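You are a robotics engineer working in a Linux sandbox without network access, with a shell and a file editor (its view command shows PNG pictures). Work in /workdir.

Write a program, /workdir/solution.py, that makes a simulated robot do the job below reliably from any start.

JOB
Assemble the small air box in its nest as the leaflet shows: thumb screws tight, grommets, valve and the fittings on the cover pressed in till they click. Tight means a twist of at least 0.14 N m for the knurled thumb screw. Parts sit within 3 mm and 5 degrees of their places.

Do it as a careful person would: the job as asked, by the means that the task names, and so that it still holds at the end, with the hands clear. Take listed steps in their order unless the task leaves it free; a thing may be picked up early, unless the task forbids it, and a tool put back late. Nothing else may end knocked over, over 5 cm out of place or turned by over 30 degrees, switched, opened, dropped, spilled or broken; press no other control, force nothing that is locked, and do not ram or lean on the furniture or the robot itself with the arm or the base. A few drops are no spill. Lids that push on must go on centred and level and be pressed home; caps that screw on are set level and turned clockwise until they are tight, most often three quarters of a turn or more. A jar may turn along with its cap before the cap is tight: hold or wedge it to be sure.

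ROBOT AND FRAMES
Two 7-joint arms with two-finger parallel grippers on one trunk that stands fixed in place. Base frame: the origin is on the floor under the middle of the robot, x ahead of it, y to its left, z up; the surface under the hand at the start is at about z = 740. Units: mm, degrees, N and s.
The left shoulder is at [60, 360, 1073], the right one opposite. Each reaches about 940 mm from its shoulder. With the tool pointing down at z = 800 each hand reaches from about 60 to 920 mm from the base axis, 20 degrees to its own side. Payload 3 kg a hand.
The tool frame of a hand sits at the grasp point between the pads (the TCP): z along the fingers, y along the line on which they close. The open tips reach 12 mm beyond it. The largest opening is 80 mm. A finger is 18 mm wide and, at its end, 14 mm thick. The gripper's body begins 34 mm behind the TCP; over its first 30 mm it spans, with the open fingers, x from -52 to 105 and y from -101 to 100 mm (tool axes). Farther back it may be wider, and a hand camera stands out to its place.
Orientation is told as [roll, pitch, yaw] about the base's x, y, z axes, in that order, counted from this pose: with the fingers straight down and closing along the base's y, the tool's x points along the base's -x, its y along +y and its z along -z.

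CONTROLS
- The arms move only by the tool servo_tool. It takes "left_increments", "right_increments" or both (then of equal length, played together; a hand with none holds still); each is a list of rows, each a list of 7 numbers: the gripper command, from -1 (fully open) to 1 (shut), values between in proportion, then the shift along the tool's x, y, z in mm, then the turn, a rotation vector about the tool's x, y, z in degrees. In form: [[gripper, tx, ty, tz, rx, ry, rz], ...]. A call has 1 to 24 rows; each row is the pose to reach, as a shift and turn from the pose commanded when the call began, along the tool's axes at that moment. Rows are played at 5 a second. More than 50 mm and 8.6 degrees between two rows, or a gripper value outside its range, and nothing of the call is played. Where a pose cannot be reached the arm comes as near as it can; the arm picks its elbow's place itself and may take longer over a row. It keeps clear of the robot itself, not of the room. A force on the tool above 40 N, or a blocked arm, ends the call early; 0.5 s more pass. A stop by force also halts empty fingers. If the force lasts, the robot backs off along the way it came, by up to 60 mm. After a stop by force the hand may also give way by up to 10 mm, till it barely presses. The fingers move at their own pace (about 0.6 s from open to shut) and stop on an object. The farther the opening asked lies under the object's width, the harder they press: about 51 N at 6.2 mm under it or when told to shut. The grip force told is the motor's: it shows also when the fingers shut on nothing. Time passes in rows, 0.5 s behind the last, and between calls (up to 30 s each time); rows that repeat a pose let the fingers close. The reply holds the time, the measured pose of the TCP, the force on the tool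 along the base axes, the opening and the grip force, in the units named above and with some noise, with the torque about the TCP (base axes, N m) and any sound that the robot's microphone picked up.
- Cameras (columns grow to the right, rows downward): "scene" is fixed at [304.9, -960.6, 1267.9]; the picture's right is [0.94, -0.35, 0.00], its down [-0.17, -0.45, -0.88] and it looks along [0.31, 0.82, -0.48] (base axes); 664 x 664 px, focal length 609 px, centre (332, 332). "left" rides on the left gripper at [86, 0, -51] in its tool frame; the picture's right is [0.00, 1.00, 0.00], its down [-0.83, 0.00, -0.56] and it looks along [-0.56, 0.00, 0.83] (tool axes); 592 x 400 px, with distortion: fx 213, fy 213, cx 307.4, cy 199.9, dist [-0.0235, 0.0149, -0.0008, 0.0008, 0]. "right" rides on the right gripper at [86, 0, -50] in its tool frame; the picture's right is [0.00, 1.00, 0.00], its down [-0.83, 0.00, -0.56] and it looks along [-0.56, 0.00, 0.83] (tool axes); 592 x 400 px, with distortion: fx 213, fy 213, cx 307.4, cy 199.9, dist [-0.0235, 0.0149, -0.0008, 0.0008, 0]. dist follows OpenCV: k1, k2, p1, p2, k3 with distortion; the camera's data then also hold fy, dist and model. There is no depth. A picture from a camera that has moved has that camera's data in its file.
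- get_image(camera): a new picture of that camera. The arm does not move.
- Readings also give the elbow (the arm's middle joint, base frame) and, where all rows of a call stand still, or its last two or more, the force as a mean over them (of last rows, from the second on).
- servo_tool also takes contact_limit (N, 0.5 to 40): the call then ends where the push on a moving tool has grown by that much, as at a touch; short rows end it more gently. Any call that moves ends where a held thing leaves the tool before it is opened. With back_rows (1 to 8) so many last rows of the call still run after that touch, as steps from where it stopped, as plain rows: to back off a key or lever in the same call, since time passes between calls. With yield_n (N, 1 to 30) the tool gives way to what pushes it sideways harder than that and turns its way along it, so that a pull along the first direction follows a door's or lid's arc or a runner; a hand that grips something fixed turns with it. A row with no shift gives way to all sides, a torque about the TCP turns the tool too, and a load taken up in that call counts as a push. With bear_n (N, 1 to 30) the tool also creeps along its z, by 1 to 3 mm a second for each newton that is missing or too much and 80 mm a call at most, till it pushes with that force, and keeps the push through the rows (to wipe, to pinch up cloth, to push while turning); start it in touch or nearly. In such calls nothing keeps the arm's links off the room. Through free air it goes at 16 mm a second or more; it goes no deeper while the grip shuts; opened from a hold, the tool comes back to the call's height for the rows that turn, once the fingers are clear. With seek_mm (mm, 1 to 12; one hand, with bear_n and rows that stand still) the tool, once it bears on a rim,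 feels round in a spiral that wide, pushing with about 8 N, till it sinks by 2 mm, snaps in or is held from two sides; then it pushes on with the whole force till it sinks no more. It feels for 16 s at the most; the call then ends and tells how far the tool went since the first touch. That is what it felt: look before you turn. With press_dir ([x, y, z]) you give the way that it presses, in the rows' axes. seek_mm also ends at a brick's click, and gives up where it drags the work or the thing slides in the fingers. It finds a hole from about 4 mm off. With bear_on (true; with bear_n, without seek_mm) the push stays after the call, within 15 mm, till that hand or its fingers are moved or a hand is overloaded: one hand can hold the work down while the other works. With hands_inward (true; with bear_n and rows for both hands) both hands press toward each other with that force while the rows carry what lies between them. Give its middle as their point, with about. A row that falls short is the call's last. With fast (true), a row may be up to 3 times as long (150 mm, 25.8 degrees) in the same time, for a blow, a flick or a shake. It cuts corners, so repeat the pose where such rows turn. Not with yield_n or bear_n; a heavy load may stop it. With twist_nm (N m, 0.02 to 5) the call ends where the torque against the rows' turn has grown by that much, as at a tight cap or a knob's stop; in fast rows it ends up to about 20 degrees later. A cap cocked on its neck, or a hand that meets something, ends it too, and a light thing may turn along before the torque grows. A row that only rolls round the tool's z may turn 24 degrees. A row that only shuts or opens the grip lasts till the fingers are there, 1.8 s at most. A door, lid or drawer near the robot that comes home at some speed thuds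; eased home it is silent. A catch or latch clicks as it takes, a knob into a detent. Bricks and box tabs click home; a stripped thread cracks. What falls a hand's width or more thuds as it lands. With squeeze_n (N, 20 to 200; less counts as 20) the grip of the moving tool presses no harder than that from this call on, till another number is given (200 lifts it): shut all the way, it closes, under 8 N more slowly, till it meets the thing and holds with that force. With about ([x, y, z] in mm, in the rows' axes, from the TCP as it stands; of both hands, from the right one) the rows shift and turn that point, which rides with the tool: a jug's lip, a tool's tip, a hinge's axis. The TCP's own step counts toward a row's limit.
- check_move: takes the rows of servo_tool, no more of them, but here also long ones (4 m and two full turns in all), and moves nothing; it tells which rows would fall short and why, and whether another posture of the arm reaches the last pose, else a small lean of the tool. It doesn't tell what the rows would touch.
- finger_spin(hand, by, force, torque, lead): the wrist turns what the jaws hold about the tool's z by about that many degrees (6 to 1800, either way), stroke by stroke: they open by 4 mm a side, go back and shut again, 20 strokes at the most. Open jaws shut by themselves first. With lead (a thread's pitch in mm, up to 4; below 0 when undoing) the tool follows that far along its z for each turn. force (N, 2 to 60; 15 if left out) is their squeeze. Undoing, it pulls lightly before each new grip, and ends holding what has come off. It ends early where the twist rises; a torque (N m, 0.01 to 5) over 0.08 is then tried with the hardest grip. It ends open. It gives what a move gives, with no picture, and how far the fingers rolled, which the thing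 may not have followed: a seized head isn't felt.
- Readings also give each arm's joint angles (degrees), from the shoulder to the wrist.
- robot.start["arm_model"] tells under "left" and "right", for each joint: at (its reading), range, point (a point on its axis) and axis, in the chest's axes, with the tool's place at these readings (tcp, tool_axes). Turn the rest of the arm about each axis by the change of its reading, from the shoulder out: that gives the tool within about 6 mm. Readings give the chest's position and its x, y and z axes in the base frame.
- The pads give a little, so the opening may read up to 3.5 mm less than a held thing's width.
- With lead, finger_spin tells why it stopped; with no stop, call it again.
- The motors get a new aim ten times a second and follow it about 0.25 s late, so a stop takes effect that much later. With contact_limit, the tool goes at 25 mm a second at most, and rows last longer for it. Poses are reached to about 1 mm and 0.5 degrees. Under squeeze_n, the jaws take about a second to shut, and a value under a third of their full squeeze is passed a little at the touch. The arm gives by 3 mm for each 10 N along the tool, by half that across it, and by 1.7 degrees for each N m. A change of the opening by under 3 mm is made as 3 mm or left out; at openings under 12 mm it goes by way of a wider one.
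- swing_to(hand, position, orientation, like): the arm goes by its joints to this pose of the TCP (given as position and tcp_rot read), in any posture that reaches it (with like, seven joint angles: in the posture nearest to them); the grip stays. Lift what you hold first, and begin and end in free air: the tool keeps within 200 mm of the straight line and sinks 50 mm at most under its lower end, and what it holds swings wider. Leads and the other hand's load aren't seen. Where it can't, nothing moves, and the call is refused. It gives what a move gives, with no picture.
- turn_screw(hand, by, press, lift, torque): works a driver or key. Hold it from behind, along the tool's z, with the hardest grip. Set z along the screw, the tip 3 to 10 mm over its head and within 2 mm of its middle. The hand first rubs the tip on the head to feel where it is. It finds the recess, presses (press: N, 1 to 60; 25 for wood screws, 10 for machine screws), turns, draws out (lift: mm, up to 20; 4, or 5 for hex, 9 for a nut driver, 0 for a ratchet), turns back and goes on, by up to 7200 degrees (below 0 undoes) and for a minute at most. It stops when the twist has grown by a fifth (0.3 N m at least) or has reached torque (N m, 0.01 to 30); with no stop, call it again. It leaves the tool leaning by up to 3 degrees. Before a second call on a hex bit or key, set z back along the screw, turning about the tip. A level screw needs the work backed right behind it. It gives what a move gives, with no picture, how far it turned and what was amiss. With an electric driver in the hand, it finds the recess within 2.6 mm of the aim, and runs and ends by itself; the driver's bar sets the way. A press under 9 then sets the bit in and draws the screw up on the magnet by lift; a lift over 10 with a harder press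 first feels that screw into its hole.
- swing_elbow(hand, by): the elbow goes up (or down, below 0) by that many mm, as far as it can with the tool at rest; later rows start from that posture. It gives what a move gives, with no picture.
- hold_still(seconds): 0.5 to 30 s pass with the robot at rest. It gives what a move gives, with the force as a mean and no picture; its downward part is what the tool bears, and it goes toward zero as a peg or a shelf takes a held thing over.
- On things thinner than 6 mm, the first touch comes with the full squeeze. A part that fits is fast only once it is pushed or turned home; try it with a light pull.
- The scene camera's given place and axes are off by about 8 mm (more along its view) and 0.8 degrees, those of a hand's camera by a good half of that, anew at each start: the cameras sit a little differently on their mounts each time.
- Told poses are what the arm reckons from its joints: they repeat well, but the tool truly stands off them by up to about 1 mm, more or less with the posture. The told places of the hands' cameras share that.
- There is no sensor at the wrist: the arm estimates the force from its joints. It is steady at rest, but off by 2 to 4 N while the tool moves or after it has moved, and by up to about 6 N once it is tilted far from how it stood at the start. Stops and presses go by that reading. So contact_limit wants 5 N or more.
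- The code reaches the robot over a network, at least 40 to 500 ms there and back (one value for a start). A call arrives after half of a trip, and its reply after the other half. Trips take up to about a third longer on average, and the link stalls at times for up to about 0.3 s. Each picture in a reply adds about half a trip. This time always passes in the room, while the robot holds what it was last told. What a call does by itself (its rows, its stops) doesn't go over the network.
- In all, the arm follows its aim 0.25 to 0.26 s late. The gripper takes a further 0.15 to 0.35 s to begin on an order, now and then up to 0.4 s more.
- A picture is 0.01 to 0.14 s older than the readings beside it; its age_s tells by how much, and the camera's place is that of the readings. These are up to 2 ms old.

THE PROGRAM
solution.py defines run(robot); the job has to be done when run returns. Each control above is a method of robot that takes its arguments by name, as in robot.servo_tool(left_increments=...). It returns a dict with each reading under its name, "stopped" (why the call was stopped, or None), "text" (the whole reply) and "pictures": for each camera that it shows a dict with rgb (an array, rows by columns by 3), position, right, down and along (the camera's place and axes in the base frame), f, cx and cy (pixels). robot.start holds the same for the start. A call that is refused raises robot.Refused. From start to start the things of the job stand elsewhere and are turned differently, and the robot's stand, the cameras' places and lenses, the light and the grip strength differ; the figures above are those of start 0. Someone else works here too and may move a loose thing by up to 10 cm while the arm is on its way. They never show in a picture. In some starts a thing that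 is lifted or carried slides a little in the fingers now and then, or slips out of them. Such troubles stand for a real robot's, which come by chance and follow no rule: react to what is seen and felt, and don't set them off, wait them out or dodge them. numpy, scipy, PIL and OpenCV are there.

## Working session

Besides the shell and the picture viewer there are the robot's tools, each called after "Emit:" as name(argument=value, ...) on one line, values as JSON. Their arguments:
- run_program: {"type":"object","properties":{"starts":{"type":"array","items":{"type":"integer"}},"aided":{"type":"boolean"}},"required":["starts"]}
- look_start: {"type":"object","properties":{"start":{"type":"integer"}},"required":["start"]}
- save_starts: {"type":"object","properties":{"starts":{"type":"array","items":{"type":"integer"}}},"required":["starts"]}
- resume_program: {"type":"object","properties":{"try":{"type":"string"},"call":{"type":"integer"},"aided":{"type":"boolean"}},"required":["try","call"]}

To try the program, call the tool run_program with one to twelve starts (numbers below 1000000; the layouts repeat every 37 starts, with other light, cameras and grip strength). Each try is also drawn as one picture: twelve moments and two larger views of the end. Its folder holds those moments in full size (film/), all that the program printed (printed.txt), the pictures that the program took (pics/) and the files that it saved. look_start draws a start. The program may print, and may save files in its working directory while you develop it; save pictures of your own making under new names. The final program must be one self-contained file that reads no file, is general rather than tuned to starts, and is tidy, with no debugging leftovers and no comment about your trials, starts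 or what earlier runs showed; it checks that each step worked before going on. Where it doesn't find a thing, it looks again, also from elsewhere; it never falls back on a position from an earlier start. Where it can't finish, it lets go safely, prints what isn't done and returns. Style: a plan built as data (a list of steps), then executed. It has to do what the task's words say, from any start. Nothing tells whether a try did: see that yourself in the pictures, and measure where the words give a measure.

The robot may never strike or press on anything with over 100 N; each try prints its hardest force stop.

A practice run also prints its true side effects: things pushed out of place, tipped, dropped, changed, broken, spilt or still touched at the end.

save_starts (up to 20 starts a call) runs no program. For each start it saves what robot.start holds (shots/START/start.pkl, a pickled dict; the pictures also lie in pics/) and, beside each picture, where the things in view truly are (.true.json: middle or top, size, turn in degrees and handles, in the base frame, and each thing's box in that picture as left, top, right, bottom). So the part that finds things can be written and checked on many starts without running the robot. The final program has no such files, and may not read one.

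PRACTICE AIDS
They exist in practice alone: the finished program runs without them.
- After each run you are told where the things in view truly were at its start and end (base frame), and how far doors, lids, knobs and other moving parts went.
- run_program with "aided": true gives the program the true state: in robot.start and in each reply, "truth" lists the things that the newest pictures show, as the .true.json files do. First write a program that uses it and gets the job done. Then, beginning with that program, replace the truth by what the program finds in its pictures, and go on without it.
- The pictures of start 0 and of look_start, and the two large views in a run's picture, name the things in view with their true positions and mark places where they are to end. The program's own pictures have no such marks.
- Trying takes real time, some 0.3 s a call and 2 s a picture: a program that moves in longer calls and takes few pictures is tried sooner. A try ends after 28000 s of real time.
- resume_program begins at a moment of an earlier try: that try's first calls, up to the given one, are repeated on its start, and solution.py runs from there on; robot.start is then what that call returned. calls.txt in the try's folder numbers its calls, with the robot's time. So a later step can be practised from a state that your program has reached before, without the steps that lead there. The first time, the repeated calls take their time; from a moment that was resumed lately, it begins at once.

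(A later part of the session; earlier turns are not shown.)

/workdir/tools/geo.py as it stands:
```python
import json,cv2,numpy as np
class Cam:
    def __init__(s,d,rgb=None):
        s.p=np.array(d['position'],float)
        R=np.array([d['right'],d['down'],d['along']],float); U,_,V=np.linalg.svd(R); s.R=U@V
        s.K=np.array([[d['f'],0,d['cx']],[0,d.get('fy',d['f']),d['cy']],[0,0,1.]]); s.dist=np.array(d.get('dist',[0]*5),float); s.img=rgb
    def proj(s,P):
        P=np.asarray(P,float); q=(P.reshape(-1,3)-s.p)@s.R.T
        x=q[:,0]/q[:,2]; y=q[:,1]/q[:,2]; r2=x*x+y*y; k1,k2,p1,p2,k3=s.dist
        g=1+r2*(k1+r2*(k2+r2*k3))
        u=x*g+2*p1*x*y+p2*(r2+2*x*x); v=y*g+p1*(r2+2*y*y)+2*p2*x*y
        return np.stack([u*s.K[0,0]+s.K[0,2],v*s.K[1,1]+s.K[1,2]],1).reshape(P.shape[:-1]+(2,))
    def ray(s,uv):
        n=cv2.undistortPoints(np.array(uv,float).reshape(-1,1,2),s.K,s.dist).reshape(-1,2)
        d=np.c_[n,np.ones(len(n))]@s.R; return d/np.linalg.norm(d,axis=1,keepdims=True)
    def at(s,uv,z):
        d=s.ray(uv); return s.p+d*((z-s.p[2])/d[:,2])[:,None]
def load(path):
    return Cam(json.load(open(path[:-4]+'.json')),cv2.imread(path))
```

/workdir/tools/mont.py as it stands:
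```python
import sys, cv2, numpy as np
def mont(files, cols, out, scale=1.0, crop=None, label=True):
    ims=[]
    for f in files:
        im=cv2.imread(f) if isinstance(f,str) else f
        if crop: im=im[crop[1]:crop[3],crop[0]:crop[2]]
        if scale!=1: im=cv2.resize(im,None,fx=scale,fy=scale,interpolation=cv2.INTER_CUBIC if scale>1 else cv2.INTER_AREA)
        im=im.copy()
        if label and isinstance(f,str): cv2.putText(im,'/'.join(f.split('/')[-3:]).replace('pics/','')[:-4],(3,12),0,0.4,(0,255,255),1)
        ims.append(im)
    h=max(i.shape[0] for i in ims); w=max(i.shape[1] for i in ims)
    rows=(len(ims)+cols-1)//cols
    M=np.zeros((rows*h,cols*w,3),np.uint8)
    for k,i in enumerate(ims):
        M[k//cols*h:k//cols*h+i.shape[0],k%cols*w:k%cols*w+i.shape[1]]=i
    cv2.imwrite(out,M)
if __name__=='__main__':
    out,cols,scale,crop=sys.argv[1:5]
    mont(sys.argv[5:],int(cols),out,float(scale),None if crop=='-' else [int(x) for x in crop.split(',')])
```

Emit:
run_program(starts=[0])

```text
start 0: the program ran to its end; ended at 58 s after 50 calls; force stops 0; side effects: none; picture: runs/005_start0/film.png
truly, at the start (base frame, mm): water baffle middle [625.0, -568.0, 751.0], turned -74.0 degrees; support grid middle [715.0, 354.0, 744.0], turned -97.0 degrees; small filter element middle [417.0, 272.0, 758.0], turned -96.0 degrees; small air box cover middle [539.0, -384.0, 769.0], turned 116.0 degrees; brass bush middle [491.0, -80.0, 752.0], turned 118.0 degrees; brass bush middle [933.0, -365.0, 752.0], turned 106.0 degrees; brass bush middle [645.0, -215.0, 752.0], turned 102.0 degrees; flow straightener middle [809.0, -306.0, 766.0], turned -20.0 degrees; mounting grommet middle [715.0, 353.0, 758.0], turned -49.0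 degrees; mounting grommet middle [523.0, 140.0, 749.0], turned 106.0 degrees; mounting grommet middle [818.0, -208.0, 759.0], turned 173.0 degrees; knurled thumb screw middle [592.0, 156.0, 748.0], turned -2.0 degrees; knurled thumb screw middle [537.0, 214.0, 748.0], turned 150.0 degrees; knurled thumb screw middle [715.0, -87.0, 751.0], turned 80.0 degrees; knurled thumb screw middle [798.0, -122.0, 765.0], turned -90.0 degrees; drain valve middle [625.0, 108.0, 749.0], turned -91.0 degrees
truly, at the end (base frame, mm): water baffle middle [625.0, -568.0, 751.0], turned -74.0 degrees; support grid middle [715.0, 354.0, 744.0], turned -97.0 degrees; small filter element middle [417.0, 272.0, 758.0], turned -96.0 degrees; small air box cover middle [539.0, -384.0, 769.0], turned 116.0 degrees; brass bush middle [491.0, -80.0, 752.0], turned 118.0 degrees; brass bush middle [933.0, -365.0, 752.0], turned 106.0 degrees; brass bush middle [645.0, -215.0, 752.0], turned 102.0 degrees; flow straightener middle [809.0, -306.0, 766.0], turned -20.0 degrees; mounting grommet middle [715.0, 353.0, 758.0], turned -49.0 degrees; mounting grommet middle [523.0, 140.0, 749.0], turned 106.0 degrees; mounting grommet middle [818.0, -208.0, 759.0], turned 173.0 degrees; knurled thumb screw middle [592.0, 156.0, 748.0], turned -2.0 degrees; knurled thumb screw middle [537.0, 214.0, 748.0], turned 150.0 degrees; knurled thumb screw middle [715.0, -87.0, 751.0], turned 80.0 degrees; knurled thumb screw middle [798.0, -122.0, 765.0], turned -90.0 degrees; drain valve middle [625.0, 108.0, 749.0], turned -91.0 degrees
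 [905.9  74.9 931.5] [ 918.37195659 -220.          933.66044162] [22.8, 61.6, -9.0, 59.7, -37.7, 14.5, 55.0]
125 -140 [906.4 154.  931.6] [ 918.37195659 -140.          933.66044162] [17.6, 56.3, -9.4, 70.0, -38.7, 6.8, 52.5]
125 -60 [905.5 234.5 931.4] [918.37195659 -60.         933.66044162] [10.1, 53.2, -7.1, 76.3, -39.0, 1.2, 47.2]
125 20 [906.1 314.4 931.3] [918.37195659  20.         933.66044162] [-0.4, 52.1, -0.6, 79.1, -38.9, -1.6, 38.9]
125 100 [905.6 394.3 931.5] [918.37195659 100.         933.66044162] [-13.2, 52.9, 9.2, 79.4, -39.1, -1.8, 28.6]
85 100 [886.6 394.  896.2] [899.21195659 100.         898.58044162] [-8.5, 53.3, 1.3, 83.5, -38.8, -8.3, 32.9]
85 0 [886.8 294.3 896.3] [899.21195659   0.         898.58044162] [9.2, 53.2, -11.6, 84.0, -31.9, -8.1, 40.2]
85 -100 [887.1 194.1 896.1] [ 899.21195659 -100.          898.58044162] [21.6, 56.0, -18.6, 79.3, -31.2, -3.2, 49.9]
85 -200 [886.6  94.4 896.2] [ 899.21195659 -200.          898.58044162] [30.1, 60.9, -21.2, 70.1, -27.4, 4.9, 53.8]
[645.8 224.3 868.3] [658.33758607 -70.         870.45753167] [10.5, 44.1, 0.6, 81.0, 5.9, 88.2, 8.9]
[645.7 293.8 808.5] [658.33758607   0.         810.45753167] [6.5, 47.9, -1.4, 83.9, 4.2, 82.0, 3.2]
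[645.5 153.9 808.9] [ 658.33758607 -140.          810.45753167] [14.4, 53.0, 2.8, 74.7, 7.1, 85.0, 13.9]
[593.3 224.3 848.1] [606. -70. 850.] [15.8, 21.1, -1.5, 127.2, 1.7, 31.9, 12.9]
t: 57.4
left_position: [607.6, 174.1, 848.0]
left_tcp_rot: [-0.1, 0.0, 90.1]
left_force: [-0.2, 1.4, 0.8]
left_ft_torque: [-0.01, 0.01, 0.08]
left_gripper_width: 80.0
left_finger_force: 0.1
left_joint angles: [30.4, 25.0, -11.5, 121.3, 8.4, 34.4, 103.1]
left_elbow: [247.2, 269.9, 1325.0]
right_position: [450.0, -499.7, 1050.1]
right_tcp_rot: [0.0, 0.0, 0.0]
right_force: [1.2, -0.8, 0.5]
right_ft_torque: [-0.23, 0.1, 0.07]
right_gripper_width: 80.0
right_finger_force: 0.0
right_joint angles: [-7.5, -22.2, -11.7, 144.7, -5.2, 57.2, -15.5]
right_elbow: [13.9, -371.0, 1395.8]
left joints allow a turn about the tool's z of: [350.0, -50.0]
chest position: [-0.1, -0.2, 1073.0]
chest axes: [[1.0, 0.0, 0.0], [0.0, 1.0, 0.0], [0.0, 0.0, 1.0]]
{'stopped': None, 'text': 'left hand would fall short: row 2, 3 (row 2: the arm is stretched; short by 307.0 mm and 0.0 degrees; another posture of the arm reaches the last pose)', 'left hand would fall short': 'row 2, 3 (row 2: the arm is stretched; short by 307.0 mm and 0.0 degrees; another posture of the arm reaches the last pose)', 'pictures': {}}
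```

```bash
cd /workdir; which gcc g++ cc clang as ld rustc go tcc; python3 --version; python3 -c "
import importlib,pkgutil
print([m.name for m in pkgutil.iter_modules() if 'site-packages' in str(m.module_finder) or 'dist-packages' in str(m.module_finder)])"; lscpu | egrep "Model name|Flags" | cut -c1-1500; df -h /workdir /tmp; python3 -c "
import numpy as np,time
a=np.random.rand(2000,2000).astype('f4');t=time.time();a@a;a@a;print(32/(time.time()-t),'GF')"; ls runs/005_start0/pics/*.png | tr '\n' ' '
```

```text
Python 3.13.15
['OpenGL', 'PIL', 'absl', 'etils', 'fsspec', 'glfw', 'importlib_resources', 'mujoco', 'numpy', 'scipy', 'typing_extensions', 'zipp']
Filesystem      Size  Used Avail Use% Mounted on
/dev/vda        252G  1.6G   80G   2% /
/dev/vda        252G  1.6G   80G   2% /
361.52728604829065 GF
runs/005_start0/pics/000_left.png runs/005_start0/pics/000_right.png runs/005_start0/pics/000_scene.png runs/005_start0/pics/005_left.png runs/005_start0/pics/007_left.png runs/005_start0/pics/009_left.png runs/005_start0/pics/012_left.png runs/005_start0/pics/014_left.png runs/005_start0/pics/016_left.png runs/005_start0/pics/018_left.png runs/005_start0/pics/021_left.png runs/005_start0/pics/023_left.png runs/005_start0/pics/025_left.png runs/005_start0/pics/028_left.png runs/005_start0/pics/030_left.png runs/005_start0/pics/032_left.png runs/005_start0/pics/035_left.png runs/005_start0/pics/040_left.png runs/005_start0/pics/042_left.png runs/005_start0/pics/045_left.png runs/005_start0/pics/047_left.png runs/005_start0/pics/052_left.png runs/005_start0/pics/058_left.png which: no gcc in (/usr/local/sbin:/usr/local/bin:/usr/sbin:/usr/bin:/sbin:/bin)
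which: no g++ in (/usr/local/sbin:/usr/local/bin:/usr/sbin:/usr/bin:/sbin:/bin)
which: no cc in (/usr/local/sbin:/usr/local/bin:/usr/sbin:/usr/bin:/sbin:/bin)
which: no clang in (/usr/local/sbin:/usr/local/bin:/usr/sbin:/usr/bin:/sbin:/bin)
which: no as in (/usr/local/sbin:/usr/local/bin:/usr/sbin:/usr/bin:/sbin:/bin)
which: no ld in (/usr/local/sbin:/usr/local/bin:/usr/sbin:/usr/bin:/sbin:/bin)
which: no rustc in (/usr/local/sbin:/usr/local/bin:/usr/sbin:/usr/bin:/sbin:/bin)
which: no go in (/usr/local/sbin:/usr/local/bin:/usr/sbin:/usr/bin:/sbin:/bin)
which: no tcc in (/usr/local/sbin:/usr/local/bin:/usr/sbin:/usr/bin:/sbin:/bin)
bash: lscpu: command not found
```

```bash
cd /workdir; for g in osmesa egl; do MUJOCO_GL=$g timeout 60 python3 -c "
import mujoco,time
print(mujoco.__version__)
m=mujoco.MjModel.from_xml_string('<mujoco><worldbody><light pos=\"0 0 1\"/><geom size=\".1\"/></worldbody></mujoco>');d=mujoco.MjData(m);mujoco.mj_forward(m,d)
r=mujoco.Renderer(m,400,592);t=time.time()
for i in range(10): r.update_scene(d);im=r.render()
print(im.mean(),(time.time()-t)/10)" 2>&1 | tail -2; done
python3 - <<'E'
import sys; sys.path.insert(0,'tools')
from mont import *
fs=['runs/005_start0/pics/%03d_left.png'%i for i in (5,7,9,12,14,16,18,21,23,25,28,30,32,35,40,42,45,47,52,58)]
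mont(fs,5,'v/a.png',0.6)
E
```

```text
                                        ^^^^^^^^^^^^^^^^
AttributeError: 'NoneType' object has no attribute 'glGetError'
                         ^^^^^^^^^^^^^^^^^^^^^^^^^^^^^^
AttributeError: 'NoneType' object has no attribute 'eglQueryString'
```

View /workdir/v/a.png

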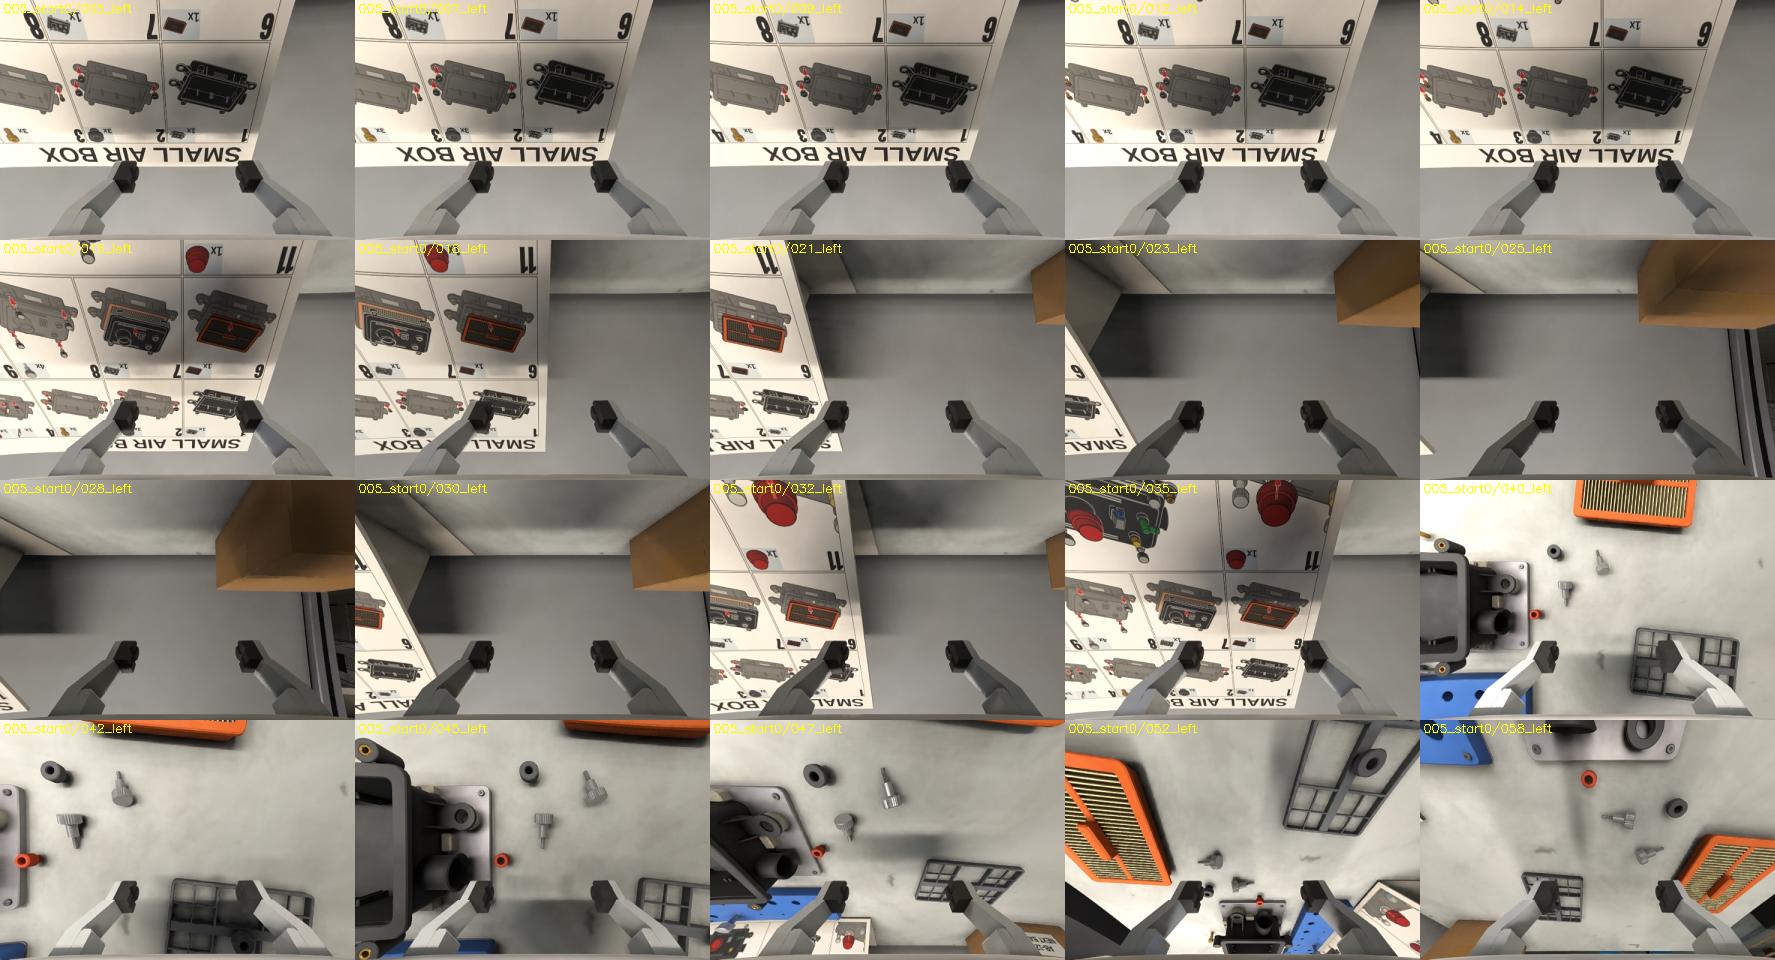

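```bash
cd /workdir; cat > exp/base.py <<'E'
import numpy as np, cv2, time, json, pickle
from scipy.spatial.transform import Rotation as Rot
np.set_printoptions(precision=1,suppress=True,linewidth=160)
R0=np.diag([-1.,1,-1])
def rpy(r,p,y): return Rot.from_euler('xyz',[r,p,y],degrees=True).as_matrix()@R0
class A:
    def __init__(s,robot,side):
        s.robot=robot; s.side=side; s.g=-1; s.read(robot.start)
    def read(s,r):
        s.r=r; k=s.side+'_'
        s.p=np.array(r[k+'position'],float); s.R=rpy(*r[k+'tcp_rot']); s.F=np.array(r[k+'force']); s.w=r[k+'gripper_width']; s.q=np.array(r[k+'joint angles']); s.T=np.array(r[k+'ft_torque'])
    def rows(s,ps):
        return [[float(g)]+[float(x) for x in s.R.T@(p-s.p)]+[float(x) for x in Rot.from_matrix(s.R.T@R).as_rotvec(degrees=True)] for g,p,R in ps]
    def play(s,ps,**kw):
        r=s.robot.servo_tool(**{s.side+'_increments':s.rows(ps)},**kw); s.read(r)
        s.g=ps[-1][0]
        extra={k:v for k,v in r.items() if not k.startswith(('left_','right_','chest','left joints','right joints')) and k not in('text','t','pictures','truth') and v is not None}
        if extra: print('  EXTRA',extra)
        return r
    def go(s,p=None,R=None,g=None,step=45,rstep=8,hold=1,**kw):
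        p=s.p if p is None else np.array(p,float); R=s.R if R is None else R; g=s.g if g is None else g
        rv=Rot.from_matrix(s.R.T@R).as_rotvec()
        n=int(max(1,np.ceil(np.linalg.norm(p-s.p)/step),np.ceil(np.degrees(np.linalg.norm(rv))/rstep)))
        ps=[(g,s.p+(p-s.p)*i/n,s.R@Rot.from_rotvec(rv*i/n).as_matrix()) for i in range(1,n+1)]
        ps+=[ps[-1]]*hold
        for i in range(0,len(ps),24):
            r=s.play(ps[i:i+24],**kw)
            if r['stopped']: break
        return r
    def pic(s,tag=''):
        r=s.robot.get_image(camera=s.side); d=dict(r['pictures'][s.side]); d.update(p=s.p,Rt=s.R,q=s.q,w=s.w,side=s.side,tag=tag,truth=r.get('truth'))
        PICS.append(d); return d
    def camto(s,c,R,**kw):
        return s.go(np.array(c,float)-R@np.array([86,0,-50.]),R,**kw)
PICS=[]
def save(): pickle.dump(PICS,open('views.pkl','wb'))
def gw(w): return 1-w/40.
E
cat exp/base.py > solution.py; cat >> solution.py <<'E'
def run(robot):
    t0=time.time(); print('began',t0)
    L=A(robot,'left'); R=A(robot,'right')
    r=R.go([450,-500,1050])
    n=np.array([-0.877,0,0.479]); up=np.array([0.479,0,0.877]); b=np.array([857,0,740.])
    Rl=rpy(0,-45,0)
    L.go([750,80,1000],Rl)
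    for h,ys in ((205,(40,-40)),(125,(-40,60)),(65,(60,-20))):
        for y in ys:
            r=L.camto(b+up*h+n*105+[0,y,0],Rl); p=L.pic('leaf'); print(h,y,L.p,L.q)
    L.go([700,100,950],Rl); L.go([450,400,1000],rpy(0,0,0))
    R.go([750,-200,1000],Rl)
    for h,ys in ((205,(-200,-130)),(125,(-130,-200)),(65,(-200,-110))):
        for y in ys:
            r=R.camto(b+up*h+n*105+[0,y,0],Rl); p=R.pic('leaf'); print(h,y,R.p,R.q)
    R.go([700,-100,950],Rl)
    for c,Rr in (([615,-70,960],rpy(0,34,0)),([615,0,920],rpy(0,34,0)),([615,-140,920],rpy(0,34,0)),([520,-70,900],rpy(0,0,0))):
        R.camto(c,Rr); R.pic('box'); print(R.p,R.q)
    R.go([620,-70,950],rpy(0,0,0))
    R.go([620,-20,950],rpy(0,0,-90)); R.go([620,-20,850]); R.pic('box')
    R.go([620,-20,950]);R.go([620,-120,950],rpy(0,0,0));R.go([620,-120,950],rpy(0,0,90)); R.go([620,-120,850]); R.pic('box')
    R.go([620,-120,950]); R.go([620,-70,950],rpy(0,0,180)); R.go([620,-70,850]); R.pic('box'); R.go([620,-70,950]); R.go([550,-200,1000],rpy(0,0,90))
    # the left hand seen by the right camera
    R.go([500,-130,1020],rpy(56,0,0)@R0@rpy(0,0,0)); 
    R.go([500,-130,1020],Rot.from_euler('z',90,degrees=True).as_matrix()@rpy(0,-56,0)); print(R.p,R.q)
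    for yaw in (0,-45,-90):
        L.go([500,130,900],rpy(0,0,yaw)); R.pic('hand'); PICS[-1]['other']=(L.p,L.R)
    save(); print('ended',time.time(),time.time()-t0,R.r['t'])
E
```

```text
(no output)
```

Emit:
run_program(starts=[0,37])

```text
start 0: the program ran to its end; ended at 88 s after 61 calls; force stops 0; side effects: none; picture: runs/006_start0/film.png
truly, at the start (base frame, mm): water baffle middle [625.0, -568.0, 751.0], turned -74.0 degrees; support grid middle [715.0, 354.0, 744.0], turned -97.0 degrees; small filter element middle [417.0, 272.0, 758.0], turned -96.0 degrees; small air box cover middle [539.0, -384.0, 769.0], turned 116.0 degrees; brass bush middle [491.0, -80.0, 752.0], turned 118.0 degrees; brass bush middle [933.0, -365.0, 752.0], turned 106.0 degrees; brass bush middle [645.0, -215.0, 752.0], turned 102.0 degrees; flow straightener middle [809.0, -306.0, 766.0], turned -20.0 degrees; mounting grommet middle [715.0, 353.0, 758.0], turned -49.0 degrees; mounting grommet middle [523.0, 140.0, 749.0], turned 106.0 degrees; mounting grommet middle [818.0, -208.0, 759.0], turned 173.0 degrees; knurled thumb screw middle [592.0, 156.0, 748.0], turned -2.0 degrees; knurled thumb screw middle [537.0, 214.0, 748.0], turned 150.0 degrees; knurled thumb screw middle [715.0, -87.0, 751.0], turned 80.0 degrees; knurled thumb screw middle [798.0, -122.0, 765.0], turned -90.0 degrees; drain valve middle [625.0, 108.0, 749.0], turned -91.0 degrees
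truly, at the end (base frame, mm): water baffle middle [625.0, -568.0, 751.0], turned -74.0 degrees; support grid middle [715.0, 354.0, 744.0], turned -97.0 degrees; small filter element middle [417.0, 272.0, 758.0], turned -96.0 degrees; small air box cover middle [539.0, -384.0, 769.0], turned 116.0 degrees; brass bush middle [491.0, -80.0, 752.0], turned 118.0 degrees; brass bush middle [933.0, -365.0, 752.0], turned 106.0 degrees; brass bush middle [645.0, -215.0, 752.0], turned 102.0 degrees; flow straightener middle [809.0, -306.0, 766.0], turned -20.0 degrees; mounting grommet middle [715.0, 353.0, 758.0], turned -49.0 degrees; mounting grommet middle [523.0, 140.0, 749.0], turned 106.0 degrees; mounting grommet middle [818.0, -208.0, 759.0], turned 173.0 degrees; knurled thumb screw middle [592.0, 156.0, 748.0], turned -2.0 degrees; knurled thumb screw middle [537.0, 214.0, 748.0], turned 150.0 degrees; knurled thumb screw middle [715.0, -87.0, 751.0], turned 80.0 degrees; knurled thumb screw middle [798.0, -122.0, 765.0], turned -90.0 degrees; blanking bung middle [748.0, -321.0, 764.0], turned -155.0 degrees
began 1798455327.0858688
  EXTRA {'left hand out of reach, approached as far as the arm can': 'row 5 (row 5: the arm is stretched; short by 33.0 mm and 0.0 degrees)'}
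205 40 [927.2  46.6 996.2] [ 23.6  73.7  -7.4  27.6 -15.8  38.   33.1]
  EXTRA {'left hand out of reach, approached as far as the arm can': 'row 1 (row 1: the arm is stretched; short by 30.0 mm and 0.0 degrees)'}
205 -40 [926.4  45.1 996.3] [ 23.7  73.7  -7.5  27.6 -15.8  38.1  33.2]
  EXTRA {'left hand out of reach, approached as far as the arm can': 'row 1 (row 1: the arm is stretched; short by 33.0 mm and 0.0 degrees)'}
125 -40 [925.3  42.7 992.8] [ 23.8  76.4  -8.2  23.1 -14.6  39.8  32.7]
125 60 [921.   60.  925.8] [ 24.2  70.2  -9.7  44.1 -18.5  25.2  38.3]
65 60 [891.8  60.6 872.8] [ 28.4  66.7 -15.3  59.2 -21.6  14.6  46.3]
  EXTRA {'left hand out of reach, approached as far as the arm can': 'row 2 (row 2: the arm is stretched; short by 7.0 mm and 0.0 degrees)'}
65 -20 [890.7 -13.6 872.6] [ 28.6  86.1 -12.1  21.9 -17.5  34.   43. ]
205 -200 [ 959.8 -199.6  996.2] [  6.8  63.4   7.   46.9 -26.1  27.   26.4]
205 -130 [ 956.4 -131.8  995.1] [ 14.2  74.7   4.   26.3 -22.8  36.5  26.6]
125 -130 [ 922.7 -128.3  925.3] [ 13.6  62.5   1.4  57.6 -35.4  18.8  43. ]
125 -200 [ 920.8 -200.4  926.2] [  7.6  57.5   2.2  66.8 -35.1  13.5  39.6]
65 -200 [ 892.3 -200.2  872.2] [ 12.5  57.7  -6.4  74.6 -38.4   4.1  48.4]
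65 -110 [ 892.4 -109.8  873.1] [ 20.   62.1  -7.4  65.6 -35.5  11.9  51.6]
[657.6 -69.3 870.2] [14.9 58.7 13.  56.3  2.3 97.1 24.1]
  EXTRA {'right hand out of reach, approached as far as the arm can': 'row 2 (row 2: the arm is stretched; short by 9.0 mm and 0.0 degrees)'}
[657.6  -8.5 834.5] [ 22.1  77.9  13.6  26.2   2.4 106.6  28.8]
[ 658.4 -140.7  830.6] [ 9.2 55.3 12.  68.2  0.7 89.5 18.9]
[605.6 -69.8 850.5] [ 18.2  29.9  10.1 112.1  -8.   38.6  33.2]
[ 499.7 -129.7 1020.6] [   5.5   -5.6    7.6  141.    72.9   58.7 -127. ]
ended 1798455391.2735822 64.18771433830261 81.2

start 37: the program ran to its end; ended at 104 s after 61 calls; force stops 0; side effects: none; picture: runs/006_start37/film.png
truly, at the start (base frame, mm): water baffle middle [625.0, -568.0, 751.0], turned -74.0 degrees; support grid middle [715.0, 354.0, 744.0], turned -97.0 degrees; small filter element middle [417.0, 272.0, 758.0], turned -96.0 degrees; small air box cover middle [539.0, -384.0, 769.0], turned 116.0 degrees; brass bush middle [491.0, -80.0, 752.0], turned 118.0 degrees; brass bush middle [933.0, -365.0, 752.0], turned 106.0 degrees; brass bush middle [645.0, -215.0, 752.0], turned 102.0 degrees; flow straightener middle [809.0, -306.0, 766.0], turned -20.0 degrees; mounting grommet middle [715.0, 353.0, 758.0], turned -49.0 degrees; mounting grommet middle [523.0, 140.0, 749.0], turned 106.0 degrees; mounting grommet middle [818.0, -208.0, 759.0], turned 173.0 degrees; knurled thumb screw middle [592.0, 156.0, 748.0], turned -2.0 degrees; knurled thumb screw middle [537.0, 214.0, 748.0], turned 150.0 degrees; knurled thumb screw middle [715.0, -87.0, 751.0], turned 80.0 degrees; knurled thumb screw middle [798.0, -122.0, 765.0], turned -90.0 degrees; drain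 valve middle [625.0, 108.0, 749.0], turned -91.0 degrees
truly, at the end (base frame, mm): water baffle middle [625.0, -568.0, 751.0], turned -74.0 degrees; support grid middle [715.0, 354.0, 744.0], turned -97.0 degrees; small filter element middle [417.0, 272.0, 758.0], turned -96.0 degrees; small air box cover middle [539.0, -384.0, 769.0], turned 116.0 degrees; brass bush middle [491.0, -80.0, 752.0], turned 118.0 degrees; brass bush middle [933.0, -365.0, 752.0], turned 106.0 degrees; flow straightener middle [809.0, -306.0, 766.0], turned -20.0 degrees; mounting grommet middle [715.0, 353.0, 758.0], turned -49.0 degrees; mounting grommet middle [523.0, 140.0, 749.0], turned 106.0 degrees; mounting grommet middle [818.0, -208.0, 759.0], turned 173.0 degrees; knurled thumb screw middle [592.0, 156.0, 748.0], turned -2.0 degrees; knurled thumb screw middle [537.0, 214.0, 748.0], turned 150.0 degrees; knurled thumb screw middle [715.0, -87.0, 751.0], turned 80.0 degrees; knurled thumb screw middle [798.0, -122.0, 765.0], turned -90.0 degrees; drain valve middle [625.0, 108.0, 749.0], turned -91.0 degrees; air temperature sensor middle [786.0, -248.0, 755.0], turned -90.0 degrees
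began 1798455327.0546849
  EXTRA {'left hand out of reach, approached as far as the arm can': 'row 5 (row 5: the arm is stretched; short by 33.0 mm and 0.0 degrees)'}
205 40 [926.6  46.  995.7] [ 22.   74.6  -1.7  25.6 -21.9  39.1  33.9]
  EXTRA {'left hand out of reach, approached as far as the arm can': 'row 1 (row 1: the arm is stretched; short by 30.0 mm and 0.0 degrees)'}
205 -40 [926.3  45.3 995.5] [ 22.2  74.3  -2.3  26.1 -21.5  39.   34.1]
  EXTRA {'left hand out of reach, approached as far as the arm can': 'row 1 (row 1: the arm is stretched; short by 32.0 mm and 0.0 degrees)'}
125 -40 [924.5  42.2 992.4] [ 22.5  76.5  -2.8  22.7 -20.6  40.3  33.7]
125 60 [921.8  59.9 925.4] [ 22.3  70.6  -5.7  42.8 -23.5  26.2  39.7]
65 60 [892.4  59.4 873.5] [ 26.1  66.6 -11.7  58.2 -27.1  15.5  49. ]
  EXTRA {'left hand out of reach, approached as far as the arm can': 'row 2 (row 2: the arm is stretched; short by 6.0 mm and 0.0 degrees)'}
65 -20 [890.9 -14.4 872.9] [ 28.7  83.7 -11.1  26.3 -20.4  32.2  45.4]
205 -200 [ 959.6 -201.5  995.6] [  7.1  63.1   6.2  47.6 -25.2  26.6  25.8]
  EXTRA {'right hand out of reach, approached as far as the arm can': 'row 2 (row 2: the arm is stretched; short by 9.0 mm and 0.0 degrees)'}
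205 -130 [ 958.  -140.   995.7] [ 13.8  74.5   3.7  26.4 -22.4  36.8  26.6]
125 -130 [ 920.2 -130.1  926.5] [ 13.7  61.5   1.   58.9 -35.9  18.8  44.2]
125 -200 [ 921.2 -199.1  926. ] [  7.3  57.7   2.7  66.6 -35.5  13.3  39.1]
65 -200 [ 892.4 -200.2  872.1] [ 12.   57.7  -5.6  74.4 -38.4   4.6  47.9]
65 -110 [ 892.9 -110.4  872.6] [ 19.   62.2  -5.9  65.1 -38.6  12.3  53.1]
[658.1 -69.4 871.1] [14.2 58.8 14.2 56.4  1.6 97.  24.5]
  EXTRA {'right hand out of reach, approached as far as the arm can': 'row 2 (row 2: the arm is stretched; short by 11.0 mm and 0.0 degrees)'}
[656.7  -9.8 835.4] [ 21.9  78.1  14.4  25.9   1.5 107.1  28.9]
[ 658.1 -141.4  830.4] [ 8.5 55.2 12.8 68.7  0.3 89.2 19.3]
[605.7 -69.2 849.5] [ 17.5  30.2  10.9 111.9  -8.8  38.9  33.6]
[ 500.2 -129.8 1020.2] [   6.1   -5.4    6.9  140.9   72.9   58.8 -126.8]
ended 1798455400.7780807 73.72339630126953 95.1
```

```bash
cd /workdir; python3 - <<'E'
import sys,pickle; sys.path.insert(0,'tools')
from geo import *
from mont import mont
V=pickle.load(open('runs/006_start0/views.pkl','rb'))
n=np.array([-0.877,0,0.479]); up=np.array([0.479,0,0.877]); b=np.array([857,0,740.])
S=4
ys,hs=np.meshgrid(150-np.arange(0,430,1/S),300-np.arange(0,300,1/S))
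P=b+up*hs[...,None]+np.array([0,1,0])*ys[...,None]
best=np.zeros(ys.shape); out=np.zeros(ys.shape+(3,),np.uint8)
for v in V:
    if v['tag']!='leaf': continue
    c=Cam(v); uv=c.proj(P).astype('f4')
    im=cv2.remap(v['rgb'][...,::-1].copy(),uv[...,0],uv[...,1],cv2.INTER_CUBIC)
    w=((uv[...,0]>60)&(uv[...,0]<540)&(uv[...,1]>3)&(uv[...,1]<262))/np.linalg.norm(P-c.p,axis=2)
    m=w>best; out[m]=im[m]; best[m]=w[m]
cv2.imwrite('v/a.png',out)
mont([v['rgb'][...,::-1] for v in V if v['tag'] in('box',)][:6],2,'v/b.png',1.6)
mont([v['rgb'][...,::-1] for v in V if v['tag'] in('hand',)],3,'v/c.png',1.1)
E
```

```text
(no output)
```

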